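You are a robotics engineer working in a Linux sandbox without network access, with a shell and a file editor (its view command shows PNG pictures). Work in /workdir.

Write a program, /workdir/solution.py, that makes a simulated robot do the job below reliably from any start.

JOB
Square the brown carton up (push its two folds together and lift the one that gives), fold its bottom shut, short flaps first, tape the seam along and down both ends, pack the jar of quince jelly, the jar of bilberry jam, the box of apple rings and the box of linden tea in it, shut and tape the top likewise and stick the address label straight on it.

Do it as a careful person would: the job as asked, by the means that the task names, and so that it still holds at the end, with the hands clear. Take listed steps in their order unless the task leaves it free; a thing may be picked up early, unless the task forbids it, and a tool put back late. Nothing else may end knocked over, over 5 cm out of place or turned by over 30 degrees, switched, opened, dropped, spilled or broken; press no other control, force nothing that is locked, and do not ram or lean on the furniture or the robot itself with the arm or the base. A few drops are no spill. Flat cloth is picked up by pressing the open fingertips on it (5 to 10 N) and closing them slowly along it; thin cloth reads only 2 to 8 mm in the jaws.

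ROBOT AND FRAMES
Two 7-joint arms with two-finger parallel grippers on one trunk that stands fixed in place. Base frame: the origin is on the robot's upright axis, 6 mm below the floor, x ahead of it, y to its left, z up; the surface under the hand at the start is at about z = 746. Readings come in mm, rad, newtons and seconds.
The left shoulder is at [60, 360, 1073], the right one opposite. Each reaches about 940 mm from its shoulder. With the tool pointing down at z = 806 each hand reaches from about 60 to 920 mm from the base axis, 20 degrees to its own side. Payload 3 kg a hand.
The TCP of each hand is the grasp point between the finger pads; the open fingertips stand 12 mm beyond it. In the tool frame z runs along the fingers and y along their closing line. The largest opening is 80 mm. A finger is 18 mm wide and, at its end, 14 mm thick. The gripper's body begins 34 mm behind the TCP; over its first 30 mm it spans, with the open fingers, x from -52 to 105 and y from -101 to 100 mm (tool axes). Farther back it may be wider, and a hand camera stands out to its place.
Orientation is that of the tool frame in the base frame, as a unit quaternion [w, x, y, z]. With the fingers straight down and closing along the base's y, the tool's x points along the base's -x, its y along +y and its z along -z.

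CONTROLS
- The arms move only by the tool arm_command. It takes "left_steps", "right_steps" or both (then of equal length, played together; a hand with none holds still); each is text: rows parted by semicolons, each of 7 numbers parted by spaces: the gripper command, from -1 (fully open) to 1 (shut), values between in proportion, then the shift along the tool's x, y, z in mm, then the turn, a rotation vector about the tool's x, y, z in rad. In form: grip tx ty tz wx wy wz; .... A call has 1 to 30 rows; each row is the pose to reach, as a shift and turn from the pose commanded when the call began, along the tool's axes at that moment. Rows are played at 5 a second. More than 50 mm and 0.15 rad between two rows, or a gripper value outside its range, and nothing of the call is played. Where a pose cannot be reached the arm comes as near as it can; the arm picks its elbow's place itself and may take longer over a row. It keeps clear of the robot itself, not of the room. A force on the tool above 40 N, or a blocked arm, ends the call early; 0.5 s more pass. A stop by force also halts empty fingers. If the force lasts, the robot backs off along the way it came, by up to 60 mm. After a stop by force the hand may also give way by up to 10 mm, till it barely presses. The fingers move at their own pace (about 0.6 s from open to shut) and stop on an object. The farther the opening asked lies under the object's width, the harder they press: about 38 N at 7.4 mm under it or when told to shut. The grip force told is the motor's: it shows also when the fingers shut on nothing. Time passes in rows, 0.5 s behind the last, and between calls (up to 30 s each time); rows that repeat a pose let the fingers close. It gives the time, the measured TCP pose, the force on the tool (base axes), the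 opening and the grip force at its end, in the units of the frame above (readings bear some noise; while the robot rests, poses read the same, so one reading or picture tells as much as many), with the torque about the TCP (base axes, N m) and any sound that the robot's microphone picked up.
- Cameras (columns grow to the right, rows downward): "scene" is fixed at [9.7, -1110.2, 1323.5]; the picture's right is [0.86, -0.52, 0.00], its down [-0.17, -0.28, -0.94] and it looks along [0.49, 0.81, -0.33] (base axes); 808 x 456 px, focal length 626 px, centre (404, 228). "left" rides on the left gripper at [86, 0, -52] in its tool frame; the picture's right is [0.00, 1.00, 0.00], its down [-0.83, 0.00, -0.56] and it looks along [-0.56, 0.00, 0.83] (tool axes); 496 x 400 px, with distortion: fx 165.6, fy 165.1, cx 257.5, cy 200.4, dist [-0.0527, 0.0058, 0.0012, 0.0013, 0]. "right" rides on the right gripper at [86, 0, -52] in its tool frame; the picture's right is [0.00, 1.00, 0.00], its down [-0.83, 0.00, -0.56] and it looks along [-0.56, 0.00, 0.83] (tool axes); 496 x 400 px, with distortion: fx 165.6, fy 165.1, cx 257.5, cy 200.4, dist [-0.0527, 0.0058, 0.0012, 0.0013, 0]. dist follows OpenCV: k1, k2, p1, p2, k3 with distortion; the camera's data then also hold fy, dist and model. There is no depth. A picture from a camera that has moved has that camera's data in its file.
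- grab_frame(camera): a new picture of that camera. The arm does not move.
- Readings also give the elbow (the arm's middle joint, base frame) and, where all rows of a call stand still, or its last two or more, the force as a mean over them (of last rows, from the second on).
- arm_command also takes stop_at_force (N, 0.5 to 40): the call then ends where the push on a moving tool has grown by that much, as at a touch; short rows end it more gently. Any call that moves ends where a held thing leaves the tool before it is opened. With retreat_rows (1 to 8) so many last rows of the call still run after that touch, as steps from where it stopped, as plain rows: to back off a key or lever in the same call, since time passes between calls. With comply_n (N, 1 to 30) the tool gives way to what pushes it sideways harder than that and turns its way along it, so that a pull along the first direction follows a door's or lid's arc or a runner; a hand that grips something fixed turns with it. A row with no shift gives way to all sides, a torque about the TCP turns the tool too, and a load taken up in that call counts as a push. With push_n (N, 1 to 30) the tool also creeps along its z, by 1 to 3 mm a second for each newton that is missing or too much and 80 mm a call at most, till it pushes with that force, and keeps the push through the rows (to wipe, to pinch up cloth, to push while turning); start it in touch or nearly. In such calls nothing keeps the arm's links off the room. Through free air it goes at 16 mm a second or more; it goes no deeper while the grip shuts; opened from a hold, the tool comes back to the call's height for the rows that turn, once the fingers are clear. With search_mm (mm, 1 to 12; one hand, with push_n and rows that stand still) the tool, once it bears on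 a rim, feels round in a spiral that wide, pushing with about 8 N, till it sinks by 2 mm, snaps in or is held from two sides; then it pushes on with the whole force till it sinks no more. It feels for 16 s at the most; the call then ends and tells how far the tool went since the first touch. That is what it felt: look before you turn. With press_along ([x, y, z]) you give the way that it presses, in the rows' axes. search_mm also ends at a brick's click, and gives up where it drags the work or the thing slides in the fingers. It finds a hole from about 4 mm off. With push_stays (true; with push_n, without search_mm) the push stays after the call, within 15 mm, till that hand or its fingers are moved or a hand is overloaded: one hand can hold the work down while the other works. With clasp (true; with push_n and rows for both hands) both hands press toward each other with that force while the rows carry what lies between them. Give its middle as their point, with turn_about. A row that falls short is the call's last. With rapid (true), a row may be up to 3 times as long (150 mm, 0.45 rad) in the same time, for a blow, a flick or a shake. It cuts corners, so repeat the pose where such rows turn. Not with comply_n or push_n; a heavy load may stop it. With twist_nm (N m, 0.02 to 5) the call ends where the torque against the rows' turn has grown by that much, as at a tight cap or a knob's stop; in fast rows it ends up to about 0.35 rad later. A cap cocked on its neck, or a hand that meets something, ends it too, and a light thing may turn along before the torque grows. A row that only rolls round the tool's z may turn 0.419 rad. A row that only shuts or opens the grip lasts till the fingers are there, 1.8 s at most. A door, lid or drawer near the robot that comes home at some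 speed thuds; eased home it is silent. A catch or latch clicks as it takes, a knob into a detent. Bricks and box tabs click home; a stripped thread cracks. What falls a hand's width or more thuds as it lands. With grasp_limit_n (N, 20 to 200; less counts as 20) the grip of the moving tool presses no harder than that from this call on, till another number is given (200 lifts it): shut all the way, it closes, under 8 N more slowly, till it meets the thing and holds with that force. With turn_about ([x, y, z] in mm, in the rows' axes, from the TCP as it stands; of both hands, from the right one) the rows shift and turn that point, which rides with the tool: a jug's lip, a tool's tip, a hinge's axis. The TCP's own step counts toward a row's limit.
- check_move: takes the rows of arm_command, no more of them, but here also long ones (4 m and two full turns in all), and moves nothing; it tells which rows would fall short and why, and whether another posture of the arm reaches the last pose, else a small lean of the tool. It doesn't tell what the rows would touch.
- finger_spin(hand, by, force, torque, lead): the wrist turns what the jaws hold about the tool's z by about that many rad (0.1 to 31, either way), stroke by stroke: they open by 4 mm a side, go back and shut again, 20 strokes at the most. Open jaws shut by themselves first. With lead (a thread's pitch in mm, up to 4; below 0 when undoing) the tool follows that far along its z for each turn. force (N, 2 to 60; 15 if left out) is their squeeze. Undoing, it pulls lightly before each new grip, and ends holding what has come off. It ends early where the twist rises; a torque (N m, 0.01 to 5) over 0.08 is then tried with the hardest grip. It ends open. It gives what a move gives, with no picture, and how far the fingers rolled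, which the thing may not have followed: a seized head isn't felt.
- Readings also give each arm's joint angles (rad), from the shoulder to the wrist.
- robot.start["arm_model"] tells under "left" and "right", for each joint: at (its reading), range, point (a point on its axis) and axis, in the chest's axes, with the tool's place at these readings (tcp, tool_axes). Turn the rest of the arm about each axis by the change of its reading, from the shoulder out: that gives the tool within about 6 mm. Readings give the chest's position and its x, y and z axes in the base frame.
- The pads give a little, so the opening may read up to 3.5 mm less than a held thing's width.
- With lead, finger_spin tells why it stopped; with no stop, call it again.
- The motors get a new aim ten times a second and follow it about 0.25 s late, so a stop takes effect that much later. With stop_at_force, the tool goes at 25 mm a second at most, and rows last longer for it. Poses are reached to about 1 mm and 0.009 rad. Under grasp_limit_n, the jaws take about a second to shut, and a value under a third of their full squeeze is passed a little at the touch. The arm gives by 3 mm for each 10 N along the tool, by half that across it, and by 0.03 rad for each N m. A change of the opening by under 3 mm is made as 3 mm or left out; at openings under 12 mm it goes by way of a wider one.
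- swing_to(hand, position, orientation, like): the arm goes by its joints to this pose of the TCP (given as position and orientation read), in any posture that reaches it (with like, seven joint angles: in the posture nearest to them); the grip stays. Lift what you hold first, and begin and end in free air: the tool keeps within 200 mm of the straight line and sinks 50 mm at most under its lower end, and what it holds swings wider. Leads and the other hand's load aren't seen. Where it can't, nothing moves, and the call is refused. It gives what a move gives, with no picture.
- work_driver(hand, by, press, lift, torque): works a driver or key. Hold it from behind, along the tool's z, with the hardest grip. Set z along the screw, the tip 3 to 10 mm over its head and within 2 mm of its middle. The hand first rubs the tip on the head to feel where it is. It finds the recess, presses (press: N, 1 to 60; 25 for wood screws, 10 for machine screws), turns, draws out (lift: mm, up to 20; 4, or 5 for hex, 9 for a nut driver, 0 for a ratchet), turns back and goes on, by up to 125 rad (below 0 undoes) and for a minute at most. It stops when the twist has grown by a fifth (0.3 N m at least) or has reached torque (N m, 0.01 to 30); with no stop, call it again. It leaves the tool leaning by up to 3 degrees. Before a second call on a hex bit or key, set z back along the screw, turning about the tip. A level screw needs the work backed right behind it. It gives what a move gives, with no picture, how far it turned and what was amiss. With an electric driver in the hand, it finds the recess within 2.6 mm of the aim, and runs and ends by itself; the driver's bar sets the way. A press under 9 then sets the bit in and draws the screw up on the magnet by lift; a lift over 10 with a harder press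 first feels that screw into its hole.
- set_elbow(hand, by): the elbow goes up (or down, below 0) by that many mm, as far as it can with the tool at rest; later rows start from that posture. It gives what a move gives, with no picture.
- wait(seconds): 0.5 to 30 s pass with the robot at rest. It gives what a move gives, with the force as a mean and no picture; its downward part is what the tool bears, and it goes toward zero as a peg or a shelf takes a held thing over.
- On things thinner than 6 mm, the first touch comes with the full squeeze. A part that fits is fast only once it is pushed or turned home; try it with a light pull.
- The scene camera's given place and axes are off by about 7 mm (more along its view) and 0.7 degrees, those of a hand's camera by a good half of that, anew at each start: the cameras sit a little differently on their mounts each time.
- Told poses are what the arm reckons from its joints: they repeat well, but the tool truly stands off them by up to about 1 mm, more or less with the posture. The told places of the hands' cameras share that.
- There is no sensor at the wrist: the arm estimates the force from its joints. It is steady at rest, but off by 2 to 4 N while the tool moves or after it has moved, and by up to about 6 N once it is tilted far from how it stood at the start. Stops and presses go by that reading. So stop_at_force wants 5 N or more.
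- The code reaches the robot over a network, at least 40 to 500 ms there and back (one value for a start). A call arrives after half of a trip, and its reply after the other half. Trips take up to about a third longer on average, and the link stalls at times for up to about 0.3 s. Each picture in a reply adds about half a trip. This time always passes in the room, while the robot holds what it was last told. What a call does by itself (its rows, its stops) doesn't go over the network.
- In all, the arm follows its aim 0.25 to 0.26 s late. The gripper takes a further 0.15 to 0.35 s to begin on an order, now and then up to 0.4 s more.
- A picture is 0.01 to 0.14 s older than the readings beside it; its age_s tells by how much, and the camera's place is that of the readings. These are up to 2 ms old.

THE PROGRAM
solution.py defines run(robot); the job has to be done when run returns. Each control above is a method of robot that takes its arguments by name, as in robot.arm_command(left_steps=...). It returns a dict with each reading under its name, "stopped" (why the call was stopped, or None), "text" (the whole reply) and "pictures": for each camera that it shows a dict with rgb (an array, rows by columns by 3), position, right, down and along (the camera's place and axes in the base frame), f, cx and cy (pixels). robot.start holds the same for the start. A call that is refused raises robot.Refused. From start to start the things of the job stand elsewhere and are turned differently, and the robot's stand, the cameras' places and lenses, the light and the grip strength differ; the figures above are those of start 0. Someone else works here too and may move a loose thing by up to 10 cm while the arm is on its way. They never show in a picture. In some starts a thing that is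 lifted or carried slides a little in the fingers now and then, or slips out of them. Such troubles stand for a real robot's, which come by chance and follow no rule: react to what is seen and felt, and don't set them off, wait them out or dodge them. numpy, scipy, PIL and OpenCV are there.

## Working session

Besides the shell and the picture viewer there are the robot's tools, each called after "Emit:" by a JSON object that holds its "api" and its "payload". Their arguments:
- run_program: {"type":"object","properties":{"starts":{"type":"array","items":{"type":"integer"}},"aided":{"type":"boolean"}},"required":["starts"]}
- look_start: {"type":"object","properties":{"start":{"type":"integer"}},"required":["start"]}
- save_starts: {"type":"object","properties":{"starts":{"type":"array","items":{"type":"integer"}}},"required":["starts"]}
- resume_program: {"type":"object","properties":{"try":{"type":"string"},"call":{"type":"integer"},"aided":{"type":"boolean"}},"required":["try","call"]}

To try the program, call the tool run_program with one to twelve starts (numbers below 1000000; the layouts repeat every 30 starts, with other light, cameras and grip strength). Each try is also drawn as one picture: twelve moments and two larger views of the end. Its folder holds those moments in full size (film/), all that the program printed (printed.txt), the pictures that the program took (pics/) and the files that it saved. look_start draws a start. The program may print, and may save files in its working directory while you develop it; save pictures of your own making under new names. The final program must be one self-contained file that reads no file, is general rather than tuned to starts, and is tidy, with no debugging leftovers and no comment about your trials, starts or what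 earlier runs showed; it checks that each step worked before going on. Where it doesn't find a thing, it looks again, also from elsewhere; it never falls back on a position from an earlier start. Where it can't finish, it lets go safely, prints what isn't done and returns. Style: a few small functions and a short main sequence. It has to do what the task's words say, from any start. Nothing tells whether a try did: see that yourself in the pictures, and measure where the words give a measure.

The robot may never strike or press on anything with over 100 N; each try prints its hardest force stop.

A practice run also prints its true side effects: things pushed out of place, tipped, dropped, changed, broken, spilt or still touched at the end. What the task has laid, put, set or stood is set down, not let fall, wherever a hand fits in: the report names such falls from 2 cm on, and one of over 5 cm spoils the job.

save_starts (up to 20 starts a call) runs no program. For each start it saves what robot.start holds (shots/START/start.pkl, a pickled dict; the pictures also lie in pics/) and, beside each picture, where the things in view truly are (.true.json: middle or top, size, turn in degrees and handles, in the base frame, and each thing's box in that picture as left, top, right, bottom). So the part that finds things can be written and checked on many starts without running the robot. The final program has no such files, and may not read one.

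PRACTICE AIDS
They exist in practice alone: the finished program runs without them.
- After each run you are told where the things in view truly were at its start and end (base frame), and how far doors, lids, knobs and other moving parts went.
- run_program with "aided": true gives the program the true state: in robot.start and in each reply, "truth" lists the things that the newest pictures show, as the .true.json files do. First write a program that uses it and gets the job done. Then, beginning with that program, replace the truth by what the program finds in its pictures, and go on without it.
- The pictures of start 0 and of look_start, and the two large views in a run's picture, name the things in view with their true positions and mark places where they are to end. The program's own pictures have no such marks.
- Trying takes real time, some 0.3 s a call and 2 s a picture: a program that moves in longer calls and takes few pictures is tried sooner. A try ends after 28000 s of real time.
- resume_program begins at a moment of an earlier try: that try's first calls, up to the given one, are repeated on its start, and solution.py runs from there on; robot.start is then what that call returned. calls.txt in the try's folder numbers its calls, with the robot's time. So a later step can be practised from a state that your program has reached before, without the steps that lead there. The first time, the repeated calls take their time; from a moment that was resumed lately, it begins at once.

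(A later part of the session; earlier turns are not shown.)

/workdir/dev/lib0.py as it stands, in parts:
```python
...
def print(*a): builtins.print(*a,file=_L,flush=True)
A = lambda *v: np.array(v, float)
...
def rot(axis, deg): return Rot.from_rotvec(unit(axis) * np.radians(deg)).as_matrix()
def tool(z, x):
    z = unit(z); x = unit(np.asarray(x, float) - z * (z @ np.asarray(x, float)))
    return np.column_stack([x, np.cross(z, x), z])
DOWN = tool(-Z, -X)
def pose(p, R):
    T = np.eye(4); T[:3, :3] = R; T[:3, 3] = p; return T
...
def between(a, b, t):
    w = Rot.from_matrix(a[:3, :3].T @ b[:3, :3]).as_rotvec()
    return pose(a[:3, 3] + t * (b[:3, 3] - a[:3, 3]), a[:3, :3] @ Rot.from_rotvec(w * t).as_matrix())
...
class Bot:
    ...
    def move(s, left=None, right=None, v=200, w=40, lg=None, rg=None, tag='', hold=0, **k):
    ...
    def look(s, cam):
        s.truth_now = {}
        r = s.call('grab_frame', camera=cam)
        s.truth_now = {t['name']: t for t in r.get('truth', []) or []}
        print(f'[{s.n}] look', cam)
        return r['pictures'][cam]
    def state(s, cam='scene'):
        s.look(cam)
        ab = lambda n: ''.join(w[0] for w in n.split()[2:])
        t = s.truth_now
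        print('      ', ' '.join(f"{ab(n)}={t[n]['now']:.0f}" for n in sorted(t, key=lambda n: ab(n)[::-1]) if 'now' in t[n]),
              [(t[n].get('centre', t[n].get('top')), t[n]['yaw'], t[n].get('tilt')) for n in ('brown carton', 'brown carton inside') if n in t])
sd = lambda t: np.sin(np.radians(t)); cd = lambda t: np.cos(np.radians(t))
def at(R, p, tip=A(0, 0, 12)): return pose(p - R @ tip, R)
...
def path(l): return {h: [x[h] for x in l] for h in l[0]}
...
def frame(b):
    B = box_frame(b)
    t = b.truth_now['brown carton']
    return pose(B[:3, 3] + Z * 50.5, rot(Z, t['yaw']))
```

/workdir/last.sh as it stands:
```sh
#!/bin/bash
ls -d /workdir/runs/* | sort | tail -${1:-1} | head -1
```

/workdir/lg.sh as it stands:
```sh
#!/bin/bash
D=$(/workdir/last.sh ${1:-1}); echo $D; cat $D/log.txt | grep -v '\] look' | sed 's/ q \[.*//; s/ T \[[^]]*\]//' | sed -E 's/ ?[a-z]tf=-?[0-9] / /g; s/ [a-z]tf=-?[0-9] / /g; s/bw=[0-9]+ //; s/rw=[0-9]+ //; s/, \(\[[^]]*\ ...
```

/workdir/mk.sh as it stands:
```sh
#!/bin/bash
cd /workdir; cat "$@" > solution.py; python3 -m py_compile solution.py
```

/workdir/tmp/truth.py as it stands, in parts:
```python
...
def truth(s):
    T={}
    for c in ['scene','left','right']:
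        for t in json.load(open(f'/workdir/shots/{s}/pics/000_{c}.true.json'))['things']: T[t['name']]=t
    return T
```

View /workdir/tmp/m.png

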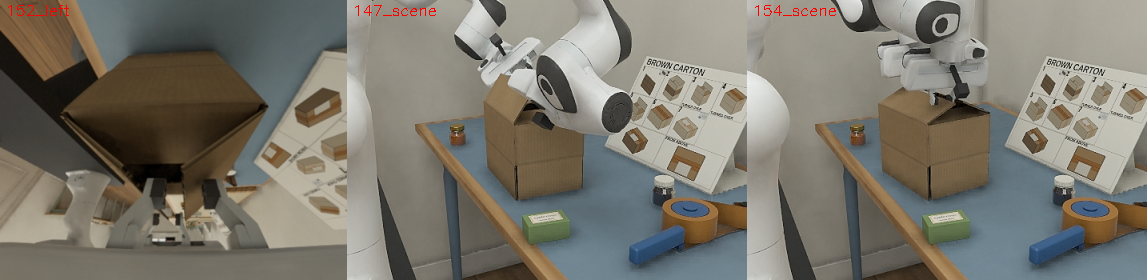

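```bash
cd /workdir && cat > dev/e14.py <<'EOF'
def run(robot):
    b = Bot(robot); zt = 733
    C = frame(b) @ pose([0, 0, 0], rot(Z, 90)); C[2, 3] = 920.5
    F = {'right': np.eye(4), 'left': pose([0, 0, 0], rot(Z, 180))}
    RV = rot(X, 15) @ tool(-Z, -Y)
    def press(h, t, dz=0, r=68): return C @ F[h] @ at(RV, A(-85 + r * sd(t) - 4 * cd(t), -85, r * cd(t) + 4 * sd(t) - dz), A(9, -12, 12))
    b.move(**path([{h: press(h, t) for h in S} for t in (15, 30, 45, 55)]), v=50, hold=2, lg=0, rg=0); b.state('left')
    b.move(**path([{h: press(h, t) for h in S} for t in (70, 80, 90)]), v=25, hold=2); b.state('left')
    b.move(**{h: press(h, 90, 6) for h in S}, v=15, hold=2); b.state()
    C0 = C; C1 = pose([510, 0, C[2, 3]], rot(Z, 90)); l = []
    for t in np.linspace(0, 1, 10)[1:]:
        C = between(C0, C1, t); l.append({h: press(h, 90, 6) for h in S})
    b.move(**path(l), w=30, hold=2); frame(b)
    b.move(**path([{h: press(h, t) for h in S} for t in (90, 70, 50, 30)] + [{h: press(h, 30, -70) for h in S}]), v=80); C = frame(b)
    b.move(right=[pose([560, -200, 1080], tool(-Z, -Y)), pose([560, -400, 1000], DOWN)], lg=80, left=C @ at(DOWN, A(-70, 0, 100))); b.look('right'); b.look('left')
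    for z in (30, 12, 4, -2):
        b.move(left=C @ at(DOWN, A(-70, 0, z)), v=25, hold=2); b.state('left')
    G = pose(b.truth['blue tape gun']['centre'], rot(Z, b.truth['blue tape gun']['yaw'])); print(b.truth['blue tape gun'])
    T = G @ pose([-45, -16.5, 2], DOWN)
    up = lambda T, h: pose(T[:3, 3] + Z * h, T[:3, :3])
    b.move(right=[up(T, 60)], rg=50); b.move(right=T, v=80, hold=2)
    b.move(rg=0, hold=2); b.move(right=up(T, 320), v=150, hold=1); frame(b)
EOF
./mk.sh dev/lib0.py dev/e14.py
```

```text
(no output)
```

Emit:
{"api": "resume_program", "payload": {"try": "022_start5", "call": 114, "aided": true}}

```text
start 5: the program ran to its end; ended at 256 s after 27 calls; force stops 0; side effects: parcel back bottom is still touched; parcel front bottom is still touched; parcel gun is still touched; picture: runs/023_start5/film.png
truly, at the start (base frame, mm): jar of quince jelly middle [427.0, 408.0, 764.0], turned 179.0 degrees; brown carton inside top [511.0, 136.0, 822.0], turned -88.0 degrees; jar of bilberry jam middle [736.0, -221.0, 764.0], turned 68.0 degrees; box of apple rings middle [432.0, -239.0, 753.0], turned -98.0 degrees; box of linden tea middle [600.0, 367.0, 751.0], turned 173.0 degrees; address label middle [751.0, 377.0, 808.0], turned -59.0 degrees; brown carton back bottom flap middle [469.0, -35.0, 745.0], turned to 0.0 degrees (shut 90.0, open 0.0); brown carton right bottom flap middle [475.0, -70.0, 738.0], turned to -0.0 degrees (shut 90.0, open 0.0); brown carton back wall middle [563.0, -31.0, 745.0], turned to 178.0 degrees (shut 90.0, open 0.0); brown carton right wall middle [565.0, -67.0, 738.0], turned to 2.0 degrees (shut 90.0, open 0.0); brown carton left bottom flap middle [464.0, 170.0, 742.0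], turned to 0.0 degrees (shut 90.0, open 0.0); brown carton left wall middle [554.0, 173.0, 742.0], turned to 2.0 degrees (shut 90.0, open 0.0); brown carton front bottom flap middle [462.0, 134.0, 735.0], turned to 0.0 degrees (shut 90.0, open 0.0); brown carton left top flap middle [644.0, 177.0, 742.0], turned to 0.0 degrees (shut 90.0, open 0.0); brown carton back top flap middle [657.0, -27.0, 745.0], turned to 0.0 degrees (shut 90.0, open 0.0); label feeder middle [773.0, 390.0, 771.0], turned -59.0 degrees
truly, at the end (base frame, mm): brown carton middle [509.0, -86.0, 870.0], turned 0.0 degrees; jar of quince jelly middle [427.0, 408.0, 764.0], turned 179.0 degrees; brown carton inside top [509.0, 1.0, 914.0], turned 0.0 degrees; jar of bilberry jam middle [736.0, -221.0, 764.0], turned 68.0 degrees; box of apple rings middle [432.0, -239.0, 753.0], turned -98.0 degrees; box of linden tea middle [600.0, 367.0, 751.0], turned 173.0 degrees; address label middle [751.0, 377.0, 808.0], turned -59.0 degrees; brown carton left bottom flap middle [431.0, 2.0, 917.0], turned to 89.7 degrees (shut 90.0, open 0.0); blue tape gun middle [664.0, -372.0, 1082.0], turned 12.0 degrees; brown carton front bottom flap middle [509.0, -43.0, 921.0], turned to 89.7 degrees (shut 90.0, open 0.0); brown carton left wall middle [388.0, 2.0, 870.0], turned to 89.8 degrees (shut 90.0, open 0.0); brown carton back bottom flap middle [510.0, 45.0, 920.0], turned to 90.0 degrees (shut 90.0, open 0.0); brown carton back wall middle [511.0, 88.0, 870.0], turned to 90.2 degrees (shut 90.0, open 0.0); brown carton right bottom flap middle [588.0, 1.0, 917.0], turned to 89.7 degrees (shut 90.0, open 0.0); brown carton left top flap middle [388.0, 2.0, 780.0], turned to -0.0 degrees (shut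 90.0, open 0.0); brown carton front top flap middle [509.0, -85.0, 776.0], turned to 0.9 degrees (shut 90.0, open 0.0)
truly, parts that move: brown carton back bottom flap turns from 90 (shut) to 0 (open) degrees: 0 at the start, 0 to 90.3 on the way, 90 at the end; brown carton right bottom flap turns from 90 (shut) to 0 (open) degrees: -0 at the start, -0 to 90 on the way, 89.7 at the end; brown carton back wall turns from 90 (shut) to 0 (open) degrees: 178 at the start, 90.1 to 178 on the way, 90.2 at the end; brown carton right wall turns from 90 (shut) to 0 (open) degrees: 2 at the start, 2 to 89.9 on the way, 89.8 at the end; brown carton left bottom flap turns from 90 (shut) to 0 (open) degrees: 0 at the start, 0 to 90 on the way, 89.7 at the end; brown carton left wall turns from 90 (shut) to 0 (open) degrees: 2 at the start, 2 to 89.9 on the way, 89.8 at the end; brown carton front bottom flap turns from 90 (shut) to 0 (open) degrees: 0 at the start, 0 to 90.3 on the way, 89.7 at the end; brown carton left top flap turns from 90 (shut) to 0 (open) degrees: 0 at the start, 0 to 0 on the way, -0 at the end
```

```bash
cd /workdir && ./lg.sh; CROP=150,50,650,400 ./show.py -1 4 280 left:1,2,-1 right:0 scene:1:
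```

```text
/workdir/runs/023_start5
 bbf=34 fbf=35 lbf=86 rbf=86 lw=90 [([442, 58, 870], -92, 90)]
box [528.3 55. 869.5] [[0.036, 0.999, -0], [-0.999, 0.036, 0.002], [0.002, 0, 1]] 7 2.1
[2] t=211.8 
 l [574.7, 133.1, 977.7] err [0.1 0.3 1. ] 0.3 F [1.2, 1.2, 3.1] gap 0.0 31.3
 r [482.1, -23.6, 977.6] err [ 0.2 -0.7 0.9] 0.1 F [1.7, 1.1, 0.9] gap 0.0 29.2
 bbf=52 fbf=54 lbf=88 rbf=88 lw=90 [([441, 56, 870], -91, 90)]
[4] t=215.7 
 l [560.1, 133.2, 939.7] err [ 0.1 -0.1 1.3] 0.5 F [0.2, 2.2, 4.5] gap 0.0 32.3
 r [497.3, -23.6, 940.2] err [ 0.8 -0.2 1.8] 0.1 F [1.1, 0.2, 4.8] gap 0.0 28.9
 bbf=86 fbf=86 lbf=90 rbf=90 lw=90 [([441, 56, 870], -91, 90)]
[6] t=217.9 
 l [559.9, 133.3, 935.6] err [-0.1 -0. 3.2] 0.4 F [-0.3, 2.8, 11.5] gap 0.0 31.7
 r [497.7, -23.6, 936] err [ 1.2 -0.2 3.6] 0.2 F [2.6, -0.3, 8.3] gap 0.0 28.9
 bbf=90 fbf=90 lbf=90 rbf=90 lw=90 [([441, 56, 870], -91, 90)]
[8] t=223.3 
 l [432.9, 28.6, 936.2] err [ 2.3 -0.4 3.8] 0.8 F [5, 9.2, 14.8] gap 0.0 31.6
 r [590.1, -29.8, 935.8] err [ 0.7 -0.8 3.4] 0.5 F [-0.1, -3.8, 7.2] gap 0.0 29.2
 bbf=90 fbf=90 lbf=90 rbf=90 lw=89 [([509, -89, 870], -1, 90)]
box [510.9 -2.3 869.5] [[-1, 0.018, 0], [-0.018, -1, 0.003], [0, 0.003, 1]] 7 2.2
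[10] t=227.1 
 l [430.1, 66.8, 1066.1] err [-0.5 0.3 0.8] 0.5 F [-0.2, 1.4, -0.7] gap 0.0 31.5
 r [590.1, -66.8, 1065.6] err [ 0.7 -0.3 0.3] 0.4 F [1.2, 0.9, 0.2] gap 0.0 29.0
 bbf=51 fbf=51 lbf=88 rbf=88 lw=90 [([509, -87, 870], 0, 90)]
box [509.7 -0.3 869.5] [[-1, 0.009, 0], [-0.009, -1, 0.003], [0, 0.003, 1]] 7 2.2
[12] t=233.3 
 l [440.3, -0.3, 1032.4] err [0.6 0. 0.4] 0.4 F [0.2, 2.3, 1.2] gap 80.0 0.1
 r [561.8, -399.9, 999.4] err [ 1.8 0.1 -0.6] 0.3 F [1, 0.8, -1.3] gap 0.0 28.8
[15] t=238.4 
 l [440.7, -1.5, 963] err [ 1. -1.2 1. ] 0.4 F [-0.2, 1.1, 3.1] gap 80.0 0.1
 bbf=60 fbf=58 lbf=88 rbf=88 lw=90 [([509, -86, 870], 0, 90)]
[17] t=241.1 
 l [440.5, -1.6, 947.2] err [ 0.8 -1.3 3.2] 0.4 F [-0.1, 0.5, 7.8] gap 79.6 0.0
 bbf=76 fbf=74 lbf=89 rbf=89 lw=90 [([509, -86, 870], 0, 90)]
[19] t=243.3 
 l [440.3, -1.9, 939.7] err [ 0.6 -1.6 3.7] 0.6 F [-0.3, 2, 8.9] gap 79.2 0.1
 bbf=84 fbf=83 lbf=89 rbf=89 lw=90 [([509, -86, 870], 0, 90)]
[21] t=245.5 
 l [440.7, -1.8, 934.6] err [ 1. -1.5 4.6] 0.6 F [-1.9, 1.4, 11.8] gap 78.8 0.1
 bbf=90 fbf=89 lbf=90 rbf=90 lw=90 [([509, -86, 870], 0, 90)]
{'name': 'blue tape gun', 'centre': [664, -372, 762], 'size': [307, 125, 58], 'yaw': 12, 'tilt': 0, 'foot_top_z': [733, 791], 'handles': [[576, -408, 762]]}
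[23] t=248.0 
 r [625.3, -396.9, 824.6] err [1.9 0.6 0.6] 0.1 F [0.7, 2.4, 0.3] gap 49.5 0.0
[24] t=250.1 
 r [625.3, -397.1, 763.5] err [ 1.9 0.4 -0.5] 0.2 F [0.6, 0.9, 0.9] gap 49.5 0.1
[25] t=252.0 
 r [624.8, -397.1, 763.7] err [ 1.4 0.4 -0.3] 0.3 F [0.2, 0.5, 1] gap 21.8 40.9
[26] t=255.3 
 r [624.4, -397.3, 1083.5] err [ 1. 0.2 -0.5] 0.5 F [1, 0.1, -2.4] gap 21.8 41.0
 bbf=90 fbf=90 lbf=90 rbf=90 lw=90 [([509, -86, 870], 0, 90)]
box [509.6 0.6 869.4] [[-1, 0.01, 0.003], [-0.01, -1, 0.004], [0.003, 0.004, 1]] 6 2.3
```

View /workdir/tmp/m.png

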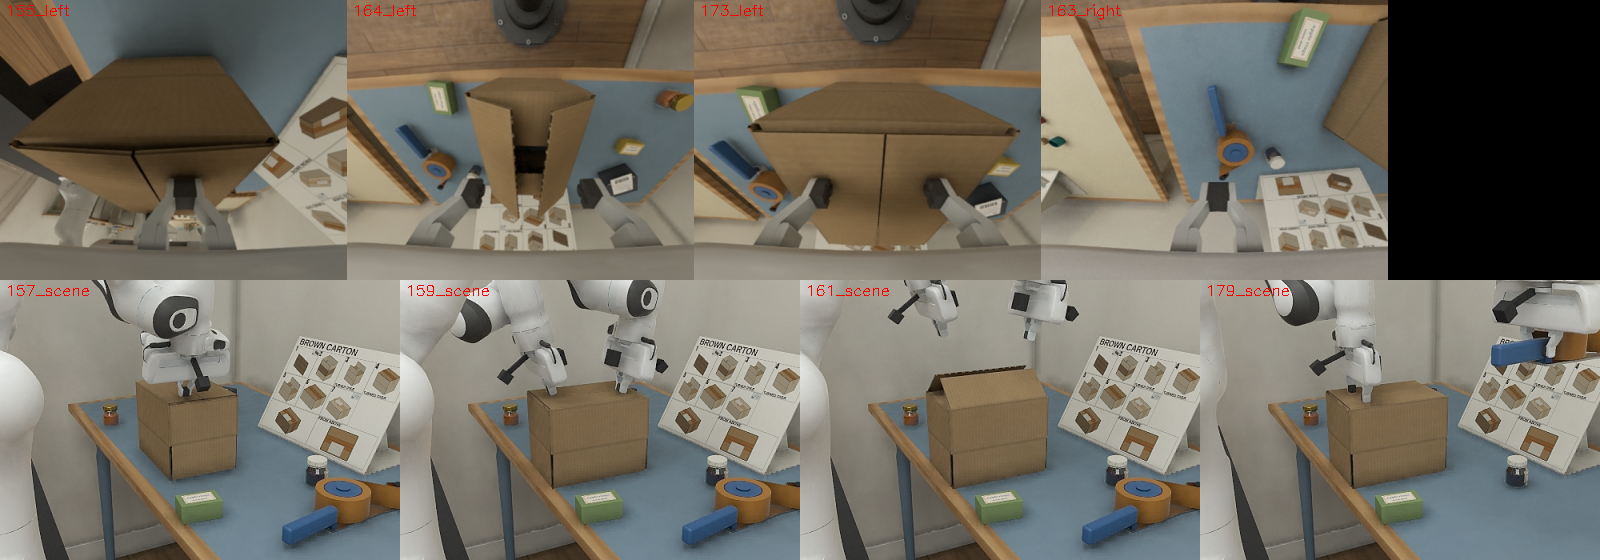

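```bash
cd /workdir && ls && ls dev tmp runs 2>/dev/null | head -100 && cat dev/lib0.py && cat mk.sh last.sh lg.sh show.py
```

```text
__pycache__
dev
last.sh
lg.sh
mk.sh
pics
runs
shots
show.py
solution.py
start0
tmp
dev:
e1.py
e10.py
e11.py
e12.py
e13.py
e14.py
e2.py
e3.py
e4.py
e5.py
e6.py
e7.py
e8.py
e9.py
lib0.py

runs:
003_start19
004_start29
005_start5
006_start5
007_start5
008_start5
009_start5
010_start5
011_start5
012_start19
013_start19
014_start5
015_start5
016_start5
017_start5
018_start5
019_start5
020_start5
021_start5
022_start5
023_start5

tmp:
a.png
k1.py
kin.py
m.png
mont.py
truth.py
vis.py
import numpy as np, cv2, json
from scipy.spatial.transform import Rotation as Rot, Slerp
np.set_printoptions(precision=1, suppress=True, linewidth=200)
import builtins
_L=open('log.txt','w')
def print(*a): builtins.print(*a,file=_L,flush=True)
A = lambda *v: np.array(v, float)
X, Y, Z = np.eye(3)
def unit(v): v = np.asarray(v, float); return v / np.linalg.norm(v)
def rot(axis, deg): return Rot.from_rotvec(unit(axis) * np.radians(deg)).as_matrix()
def tool(z, x):
    z = unit(z); x = unit(np.asarray(x, float) - z * (z @ np.asarray(x, float)))
    return np.column_stack([x, np.cross(z, x), z])
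DOWN = tool(-Z, -X)
def pose(p, R):
    T = np.eye(4); T[:3, :3] = R; T[:3, 3] = p; return T
inv = np.linalg.inv
def between(a, b, t):
    w = Rot.from_matrix(a[:3, :3].T @ b[:3, :3]).as_rotvec()
    return pose(a[:3, 3] + t * (b[:3, 3] - a[:3, 3]), a[:3, :3] @ Rot.from_rotvec(w * t).as_matrix())
def gapcmd(g): return float(np.clip(1 - g / 40, -1, 1))
CAM = pose([86, 0, -52], np.column_stack([[0, 1, 0], [-0.8274, 0, -0.5616], [-0.5616, 0, 0.8274]]))
def campose(eye, at, down):
    z = unit(np.asarray(at, float) - eye); d = unit(np.asarray(down, float) - z * (z @ np.asarray(down, float)))
    T = pose(eye, np.column_stack([np.cross(d, z), d, z])) @ inv(CAM)
    T[:3, :3] = Rot.from_matrix(T[:3, :3]).as_matrix()
    return T
class Bot:
    def __init__(s, robot):
        s.r = robot; s.last = robot.start; s.truth = {}; s.n = 0
        s.cmd = {h: s.meas(h) for h in ('left', 'right')}
        s.gap = {h: (s.last[h + '_finger_gap'] if s.last[h + '_finger_force'] < 5 else 0) for h in s.cmd}
        s.note(robot.start)
    def note(s, r):
        if 'left_position' in r: s.last = r
        for t in r.get('truth', []) or []: s.truth[t['name']] = t
        return r
    def call(s, name, **k):
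        s.n += 1
        return s.note(getattr(s.r, name)(**k))
    def meas(s, h):
        w, x, y, z = s.last[h + '_orientation']
        return pose(s.last[h + '_position'], Rot.from_quat([x, y, z, w]).as_matrix())
    def force(s, h): return np.array(s.last[h + '_force'])
    def log(s, tag, hands=('left', 'right')):
        r = s.last
        print(f"[{s.n}] t={r['time_s']} {tag}", 'STOP ' + str(r['stopped'])[:400] if r['stopped'] else '')
        for h in hands:
            e = inv(s.cmd[h]) @ s.meas(h)
            print('     ', h[0], r[h + '_position'], 'err', s.meas(h)[:3, 3] - s.cmd[h][:3, 3], round(np.degrees(Rot.from_matrix(e[:3, :3]).magnitude()), 1), 'F', r[h + '_force'], 'T', r[h + '_torque'], 'gap', r[h + '_finger_gap'], r[h + '_finger_force'], 'q', [round(q, 2) for q in r[h + '_joint angles']])
        extra = [l for l in r['text'].split('\n') if not l.startswith(('left_', 'right_', 'chest', 'time_s', 'truth', 'stopped in', 'stops so far', 'left joints allow', 'right joints allow'))]
        if extra: print('      ##', ' | '.join(extra)[:600])
    def move(s, left=None, right=None, v=200, w=40, lg=None, rg=None, tag='', hold=0, **k):
        way = {h: (list(p) if isinstance(p, list) else [p]) for h, p in (('left', left), ('right', right)) if p is not None}
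        if lg is not None: s.gap['left'] = lg
        if rg is not None: s.gap['right'] = rg
        m = max([len(p) for p in way.values()] or [1])
        for h, g in (('left', lg), ('right', rg)):
            if g is not None and h not in way: way[h] = [s.cmd[h]]
        for h in way: way[h] = [s.cmd[h]] + way[h] + [way[h][-1]] * (m - len(way[h]))
        rows = {h: [] for h in way}
        for i in range(m):
            n = 1
            for h in way:
                d = inv(way[h][i]) @ way[h][i + 1]
                n = max(n, int(np.ceil(np.linalg.norm(d[:3, 3]) / (v / 5) - 1e-6)), int(np.ceil(np.degrees(Rot.from_matrix(d[:3, :3]).magnitude()) / (w / 5) - 1e-6)))
            for h in way: rows[h] += [between(way[h][i], way[h][i + 1], (j + 1) / n) for j in range(n)]
        for h in way: rows[h] += [rows[h][-1]] * hold
        N = len(next(iter(rows.values())))
        for a in range(0, N, 30):
            args = {}
            for h in rows:
                t = []
                for T in rows[h][a:a + 30]:
                    d = inv(s.cmd[h]) @ T
                    t.append('%.3f ' % gapcmd(s.gap[h]) + ' '.join('%.2f' % x for x in d[:3, 3]) + ' ' + ' '.join('%.5f' % x for x in Rot.from_matrix(d[:3, :3]).as_rotvec()))
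                args[h + '_steps'] = '; '.join(t)
            r = s.call('arm_command', **args, **k)
            for h in rows: s.cmd[h] = rows[h][min(a + 30, N) - 1]
            s.log(tag, list(rows))
            if r['stopped'] or 'push_n' in k or 'comply_n' in k:
                for h in rows: s.cmd[h] = s.meas(h)
            if (r['stopped'] and 'stop_at_force' not in k) or 'out of reach' in r['text']: s.state(); raise SystemExit(0)
            if r['stopped']: break
        return r
    def swing(s, h, T, like=None):
        x, y, z, w = Rot.from_matrix(T[:3, :3]).as_quat()
        k = {} if like is None else {'like': [float(q) for q in like]}
        r = s.call('swing_to', hand=h, position=[float(v) for v in T[:3, 3]], orientation=[w, x, y, z], **k)
        s.cmd[h] = T
        s.log('swing', [h])
        if r['stopped']: s.cmd[h] = s.meas(h)
        return r
    def by(s, h, d): return pose(s.cmd[h][:3, 3] + d, s.cmd[h][:3, :3])
    def look(s, cam):
        s.truth_now = {}
        r = s.call('grab_frame', camera=cam)
        s.truth_now = {t['name']: t for t in r.get('truth', []) or []}
        print(f'[{s.n}] look', cam)
        return r['pictures'][cam]
    def state(s, cam='scene'):
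        s.look(cam)
        ab = lambda n: ''.join(w[0] for w in n.split()[2:])
        t = s.truth_now
        print('      ', ' '.join(f"{ab(n)}={t[n]['now']:.0f}" for n in sorted(t, key=lambda n: ab(n)[::-1]) if 'now' in t[n]),
              [(t[n].get('centre', t[n].get('top')), t[n]['yaw'], t[n].get('tilt')) for n in ('brown carton', 'brown carton inside') if n in t])
sd = lambda t: np.sin(np.radians(t)); cd = lambda t: np.cos(np.radians(t))
def at(R, p, tip=A(0, 0, 12)): return pose(p - R @ tip, R)
def box_frame(b, cams=('scene',)):
    """carton frame from truth: origin mid of walls, x along the seam (to left wall), z toward bottom"""
    P = {'left bottom': (120, 0, 46.5), 'right bottom': (-120, 0, 46.5), 'left top': (120, 0, -46.5), 'right top': (-120, 0, -46.5),
         'front bottom': (0, 85, 50.5), 'back bottom': (0, -85, 50.5), 'front top': (0, 85, -50.5), 'back top': (0, -85, -50.5)}
    got = {}
    for c in cams:
        b.state(c)
        for n in P:
            t = b.truth_now.get('brown carton ' + n + ' flap')
            if t: got[n] = t['pivot']
    a = np.array([P[n] for n in got], float); w = np.array(list(got.values()), float)
    R = Rot.align_vectors(w - w.mean(0), a - a.mean(0))[0].as_matrix()
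    T = pose(w.mean(0) - R @ a.mean(0), R)
    print('box', T[:3, 3], np.round(R.T, 3).tolist(), len(got), np.abs(a @ R.T + T[:3, 3] - w).max().round(1))
    return T
def path(l): return {h: [x[h] for x in l] for h in l[0]}
S = {'left': 1, 'right': -1}
def frame(b):
    B = box_frame(b)
    t = b.truth_now['brown carton']
    return pose(B[:3, 3] + Z * 50.5, rot(Z, t['yaw']))
#!/bin/bash
cd /workdir; cat "$@" > solution.py; python3 -m py_compile solution.py
#!/bin/bash
ls -d /workdir/runs/* | sort | tail -${1:-1} | head -1
#!/bin/bash
D=$(/workdir/last.sh ${1:-1}); echo $D; cat $D/log.txt | grep -v '\] look' | sed 's/ q \[.*//; s/ T \[[^]]*\]//' | sed -E 's/ ?[a-z]tf=-?[0-9] / /g; s/ [a-z]tf=-?[0-9] / /g; s/bw=[0-9]+ //; s/rw=[0-9]+ //; s/, \(\[[^]]*\], [-0-9.]+, None\)//; s/\.0([],])/\1/g' | tr -s ' ' | cut -c1-220
#!/usr/bin/env python3
"""show.py [run-index-from-end] cols scale pattern...   montage of pictures of a run"""
import sys,glob,cv2,numpy as np,os
runs=sorted(glob.glob('/workdir/runs/*'),key=lambda r:int(os.path.basename(r).split('_')[0]))
a=sys.argv[1]
D=runs[int(a)] if a.startswith('-') else [r for r in runs if int(os.path.basename(r).split('_')[0])==int(a)][0]
cols=int(sys.argv[2]); H=int(sys.argv[3])
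allf=sorted(glob.glob(D+'/pics/*.png'),key=lambda f:int(os.path.basename(f).split('_')[0]))
fs=[]
for p in sys.argv[4:]:
    if ':' in p and p.split(':')[0] in('scene','left','right','all'):
        c,*sl=p.split(':'); l=[f for f in allf if (c=='all' or c in os.path.basename(f)) and '/000_' not in f]
        fs+= [l[int(i)] for i in sl[0].split(',') if -len(l)<=int(i)<len(l)] if len(sl)==1 else l[slice(*[int(x) if x else None for x in sl])]
    else: fs+=sorted(glob.glob(D+'/pics/'+p+'*.png')) or sorted(glob.glob(D+'/'+p+'*.[pj][np]g'))
ims=[]
crop=os.environ.get('CROP')
for f in fs:
    im=cv2.imread(f)
    if crop and ('scene' in f or os.environ.get('ALL')):
        x0,y0,x1,y1=map(int,crop.split(','));im=im[y0:y1,x0:x1]
    s=H/im.shape[0]
    im=cv2.resize(im,(round(im.shape[1]*s),H),interpolation=cv2.INTER_AREA if s<1 else cv2.INTER_CUBIC)
    im=(255*(im/255.)**float(os.environ.get('G',0.75))).astype('u1')
    cv2.putText(im,os.path.basename(f)[:-4],(5,15),0,0.5,(0,0,255),1); ims.append(im)
rows=[np.hstack(ims[i:i+cols]) for i in range(0,len(ims),cols)]
W=max(r.shape[1] for r in rows)
cv2.imwrite('/workdir/tmp/m.png',np.vstack([np.pad(r,((0,0),(0,W-r.shape[1]),(0,0))) for r in rows]))
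```

```bash
cd /workdir && for f in e4 e5 e6 e12 e13 e14; do echo "#### $f"; cat dev/$f.py; done
```

```text
#### e4
def run(robot):
    b = Bot(robot)
    t = b.truth['blue tape gun']; zt = t['foot_top_z'][0]
    G = pose(t['centre'], rot(Z, t['yaw']))
    grip = pose([-45, -16.5, 2], DOWN)
    T = G @ grip
    up = lambda T, h: pose(T[:3, 3] + Z * h, T[:3, :3])
    b.move(right=up(T, 60), rg=50); b.move(right=T, v=80, hold=2); b.look('right')
    b.move(rg=0, hold=2); b.move(right=up(T, 100), v=80, hold=3); b.look('right'); print(b.truth_now.get('blue tape gun'))
    roller = (inv(grip) @ A(142.5, -51.5, 0, 1))[:3]
    def gun(x, z, al): return at(rot(Y, al) @ rot(X, 90) @ DOWN, A(x, -60, zt + z), roller)
    b.move(right=up(T, 280))
    b.move(right=gun(590, 60, 80), left=campose(A(520, 130, zt + 110), A(520, -60, zt + 20), Z), hold=3)
    b.look('right'); print(b.truth_now.get('blue tape gun')); b.look('left')
    b.move(right=gun(590, 15, 80), stop_at_force=8); b.look('left')
    z = (b.meas('right') @ [*roller, 1])[2] - zt; print('z', z)
    b.move(right=gun(590, z - 4, 80), v=20, hold=3)
    for x in (570, 530, 480):
        b.move(right=gun(x, z - 4, 80), v=30, hold=3); b.look('left'); print(b.truth_now.get('blue tape gun'))
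    b.look('right')
    b.move(right=gun(450, z + 20, 80), v=30, hold=3); b.look('left')
    for al in (110, 125, 140):
        b.move(right=gun(450, z + 30, al), v=30, hold=3); b.look('left')
    b.move(right=gun(420, z + 40, 140), v=30, hold=3); b.look('left'); b.look('right'); print(list(b.truth_now))
#### e5
def run(robot):
    b = Bot(robot); zt = 737
    grip = pose([-45, -16.5, 2], DOWN)
    roller = (inv(grip) @ A(142.5, -51.5, 0, 1))[:3]
    def gun(x, z, al, y=-60): return at(rot(Y, al) @ rot(X, 90) @ DOWN, A(x, y, zt + z), roller)
    b.move(left=campose(A(520, 200, zt + 160), A(520, 0, zt + 20), Z))
    for al, y, dz in ((45, -150, 6), (60, -80, 10), (100, 0, 10)):
        b.move(right=gun(590, 45, al, y))
        b.move(right=gun(590, 24 - dz, al, y), v=20, hold=8)
        b.move(right=gun(540, 24 - dz, al, y), v=20, hold=3)
        b.move(right=gun(470, 24 - dz, al, y), v=40, hold=3)
        b.move(right=gun(460, 60, al, y), v=30, hold=3); b.look('left'); b.look('scene')
#### e6
def run(robot):
    b = Bot(robot); zt = 733
    B = box_frame(b, ('scene', 'left'))
    yaw = np.degrees(np.arctan2(B[1, 0], B[0, 0])) - 90
    c = B[:3, 3].copy()
    def hands(c, yaw, roll, half):
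        R = rot(Z, yaw) @ rot(Y, roll)
        return dict(left=at(R @ tool(-Y, Z), c + R @ Y * half), right=at(R @ tool(Y, Z), c - R @ Y * half))
    def path(l): return {h: [x[h] for x in l] for h in ('left', 'right')}
    c[2] = zt + 105
    b.move(left=b.by('left', A(0, 60, 60)), right=b.by('right', A(0, -20, 20)), lg=80, rg=80)
    b.move(**path([hands(c + Z * 60, yaw, -45, 160), hands(c, yaw, -45, 150)])); b.state()
    b.move(**hands(c, yaw, -45, 124), v=20, hold=2); b.state()
    b.move(**hands(c, yaw, -45, 120), v=20, hold=2); b.state()
    d = A(540, 60, zt + 180)
    b.move(**path([hands(A(*c[:2], zt + 180), yaw, -45, 120), hands(d, 0, 45, 120)]), v=100, hold=2); B = box_frame(b)
    d[2] = zt + 136
    b.move(**hands(d, 0, 45, 120), v=50, hold=2); b.state()
    b.move(**hands(d, 0, 45, 160), v=50, hold=2); box_frame(b)
#### e12
def run(robot):
    b = Bot(robot); zt = 733
    fr = lambda: frame(b) @ pose([0, 0, 0], rot(Z, 90))
    C = fr()
    RL = rot(Y, 22) @ DOWN
    L = lambda a, z, x=5, f=0: C @ at(RL, A(x, a, z), A(-9, f, 12))
    def edge(s, t, dz): return L(s * (122 - 86 * sd(t)), -4 + 87 * cd(t) + 4 * sd(t) - dz)
    RR = rot(X, 80) @ tool(-Z, Y)
    R = lambda a, z: C @ at(RR, A(-87, a, z), A(-9, 0, 12))
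    b.move(left=b.by('left', A(0, 50, 150)), right=b.by('right', A(0, -60, 100)))
    b.move(left=[edge(1, 0, -60), edge(-1, 0, -60), edge(-1, 0, -8)], lg=0, right=R(-300, 60))
    b.move(left=edge(-1, 0, 3), v=20, hold=1)
    b.move(left=[edge(-1, t, 3 - min(t, 40) / 30) for t in range(10, 91, 10)] + [edge(-1, 90, 8)], v=40, hold=2); b.state('left')
    b.move(left=[edge(-1, t, 0) for t in (90, 75, 60, 45, 35)] + [L(20, 110)], v=80); b.move(lg=80, hold=1)
    C = fr(); b.look('left')
    fl = lambda t, r: (120 - r * sd(t) + 4 * cd(t), -4 + r * cd(t) + 4 * sd(t))
    def both(t): return dict(left=L(*fl(t, 78), f=42), right=R(-fl(min(t + 5, 88), 30)[0] + 5, fl(min(t + 5, 88), 30)[1]))
    b.move(left=both(30)['left'], right=[R(-150, 50), R(-100, 50)])
    b.move(**path([both(t) for t in (30, 45, 60)]), v=40, hold=2); b.state('right')
    b.move(**path([both(t) for t in (75, 92)]), v=40, hold=2); b.state('left'); b.look('scene')
    P = pose([-87, -110, 72], RR)
    hinge = lambda t, d=0: C @ pose([-85, d, 0], rot(Y, t)) @ pose([85, 0, 0], np.eye(3)) @ P
    b.move(right=hinge(0), v=80); b.state('right'); b.move(rg=0, hold=2); b.state('right')
    for t in (10, 25, 45):
        b.move(right=hinge(t), w=20, hold=2); b.state('right')
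    b.move(left=[L(0, 30, 12), L(0, 120, 20), L(100, 150, 20)], v=80); b.state('left')
    b.move(right=[hinge(55), hinge(65), hinge(72)], w=20, hold=2); b.state('left')
    b.move(right=[hinge(55), hinge(38)], w=30); b.move(rg=30, hold=2); b.move(right=hinge(38, -100)); C = fr(); b.look('left')
    b.move(right=pose([500, -330, 1000], DOWN))
    G = pose([87, 0, 74], tool(-Z, Y)); up = lambda T, h: pose(T[:3, 3] + Z * h, T[:3, :3])
    b.move(left=[up(C @ G, 50), C @ G], lg=50); b.move(lg=0, hold=2)
    C = pose([500, 30, C[2, 3]], rot(Z, 90))
    b.move(left=C @ G, v=80, hold=2); b.move(lg=50, hold=1); b.move(left=up(C @ G, 40)); b.move(lg=0); b.state()
    E = lambda t, dz: C @ at(tool(-Z, Y), A(87 - 86 * sd(t), 0, 86.5 * cd(t) + 4 * sd(t) - dz))
    b.move(left=E(0, 4), v=20, hold=2)
    for ts in ((5, 10), (20, 30, 40), (55, 70, 85)):
        b.move(left=[E(t, 4 - min(t, 40) / 20) for t in ts], v=40, hold=2); b.state('left')
    b.move(left=[E(t, 0) for t in (75, 60, 45)] + [E(90, -100)], v=80, hold=2); C = frame(b)
    b.move(lg=80, hold=2); b.look('left')
    for z in (30, 12, 4, -2):
        b.move(left=C @ at(DOWN, A(0, 0, z)), v=25, hold=2); b.state('left')
    b.look('scene')
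#### e13
def run(robot):
    b = Bot(robot); zt = 733
    fr = lambda: frame(b) @ pose([0, 0, 0], rot(Z, 90))
    C = fr(); C[2, 3] = 920.5
    RR = rot(X, 80) @ tool(-Z, Y)
    P = pose([-87, -110, 72], RR)
    F = {'right': np.eye(4), 'left': pose([0, 0, 0], rot(Z, 180))}
    hinge = lambda h, t, d=0, z=0: C @ F[h] @ pose([-85, d, z], rot(Y, t)) @ pose([85, 0, 0], np.eye(3)) @ P
    b.move(left=[hinge('left', 0, -120, 60), hinge('left', 0, -60), hinge('left', 0)], lg=50); b.move(lg=0, hold=2); b.state('left')
    for t in (15, 35, 68):
        b.move(left=hinge('left', t), w=20, hold=2); b.state('left')
    b.move(**path([{h: hinge(h, t) for h in S} for t in (55, 36)]), w=30); b.move(lg=30, rg=30, hold=1)
    b.move(**{h: hinge(h, 36, -60) for h in S}); C = fr(); C[2, 3] = 920.5
    RV = rot(X, 15) @ tool(-Z, -Y)
    def press(h, t, dz=0, r=66): return C @ F[h] @ at(RV, A(-85 + r * sd(t) - 4 * cd(t), -85, r * cd(t) + 4 * sd(t) - dz), A(9, 19, 12))
    b.move(**path([{h: hinge(h, 0, -80, 60) for h in S}, {h: press(h, 15, -70) for h in S}]))
    b.move(**path([{h: press(h, t) for h in S} for t in (15, 30, 45, 55)]), v=50, hold=2); b.state('left')
    b.move(**path([{h: press(h, t) for h in S} for t in (70, 80, 90)]), v=30, hold=2); b.state('left')
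    b.move(**{h: press(h, 90, 6) for h in S}, v=15, hold=2); b.state()
    C0 = C; C1 = pose([510, 0, C[2, 3]], rot(Z, 90)); l = []
    for t in np.linspace(0, 1, 10)[1:]:
        C = between(C0, C1, t); l.append({h: press(h, 90, 6) for h in S})
    b.move(**path(l), w=30, hold=2); frame(b)
    b.move(left=press('left', 90, 9), right=press('right', 90, -120), v=80, hold=2); b.state('right')
    G = pose(b.truth['blue tape gun']['centre'], rot(Z, b.truth['blue tape gun']['yaw']))
    T = G @ pose([-45, -16.5, 2], DOWN)
    up = lambda T, h: pose(T[:3, 3] + Z * h, T[:3, :3])
    b.move(right=[pose([560, -200, 1050], tool(-Z, -Y)), up(T, 200), up(T, 60)], rg=50); b.move(right=T, v=80, hold=2)
    b.move(rg=0, hold=2); b.move(right=up(T, 280), v=150, hold=1); frame(b)
#### e14
def run(robot):
    b = Bot(robot); zt = 733
    C = frame(b) @ pose([0, 0, 0], rot(Z, 90)); C[2, 3] = 920.5
    F = {'right': np.eye(4), 'left': pose([0, 0, 0], rot(Z, 180))}
    RV = rot(X, 15) @ tool(-Z, -Y)
    def press(h, t, dz=0, r=68): return C @ F[h] @ at(RV, A(-85 + r * sd(t) - 4 * cd(t), -85, r * cd(t) + 4 * sd(t) - dz), A(9, -12, 12))
    b.move(**path([{h: press(h, t) for h in S} for t in (15, 30, 45, 55)]), v=50, hold=2, lg=0, rg=0); b.state('left')
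    b.move(**path([{h: press(h, t) for h in S} for t in (70, 80, 90)]), v=25, hold=2); b.state('left')
    b.move(**{h: press(h, 90, 6) for h in S}, v=15, hold=2); b.state()
    C0 = C; C1 = pose([510, 0, C[2, 3]], rot(Z, 90)); l = []
    for t in np.linspace(0, 1, 10)[1:]:
        C = between(C0, C1, t); l.append({h: press(h, 90, 6) for h in S})
    b.move(**path(l), w=30, hold=2); frame(b)
    b.move(**path([{h: press(h, t) for h in S} for t in (90, 70, 50, 30)] + [{h: press(h, 30, -70) for h in S}]), v=80); C = frame(b)
    b.move(right=[pose([560, -200, 1080], tool(-Z, -Y)), pose([560, -400, 1000], DOWN)], lg=80, left=C @ at(DOWN, A(-70, 0, 100))); b.look('right'); b.look('left')
    for z in (30, 12, 4, -2):
        b.move(left=C @ at(DOWN, A(-70, 0, z)), v=25, hold=2); b.state('left')
    G = pose(b.truth['blue tape gun']['centre'], rot(Z, b.truth['blue tape gun']['yaw'])); print(b.truth['blue tape gun'])
    T = G @ pose([-45, -16.5, 2], DOWN)
    up = lambda T, h: pose(T[:3, 3] + Z * h, T[:3, :3])
    b.move(right=[up(T, 60)], rg=50); b.move(right=T, v=80, hold=2)
    b.move(rg=0, hold=2); b.move(right=up(T, 320), v=150, hold=1); frame(b)
```

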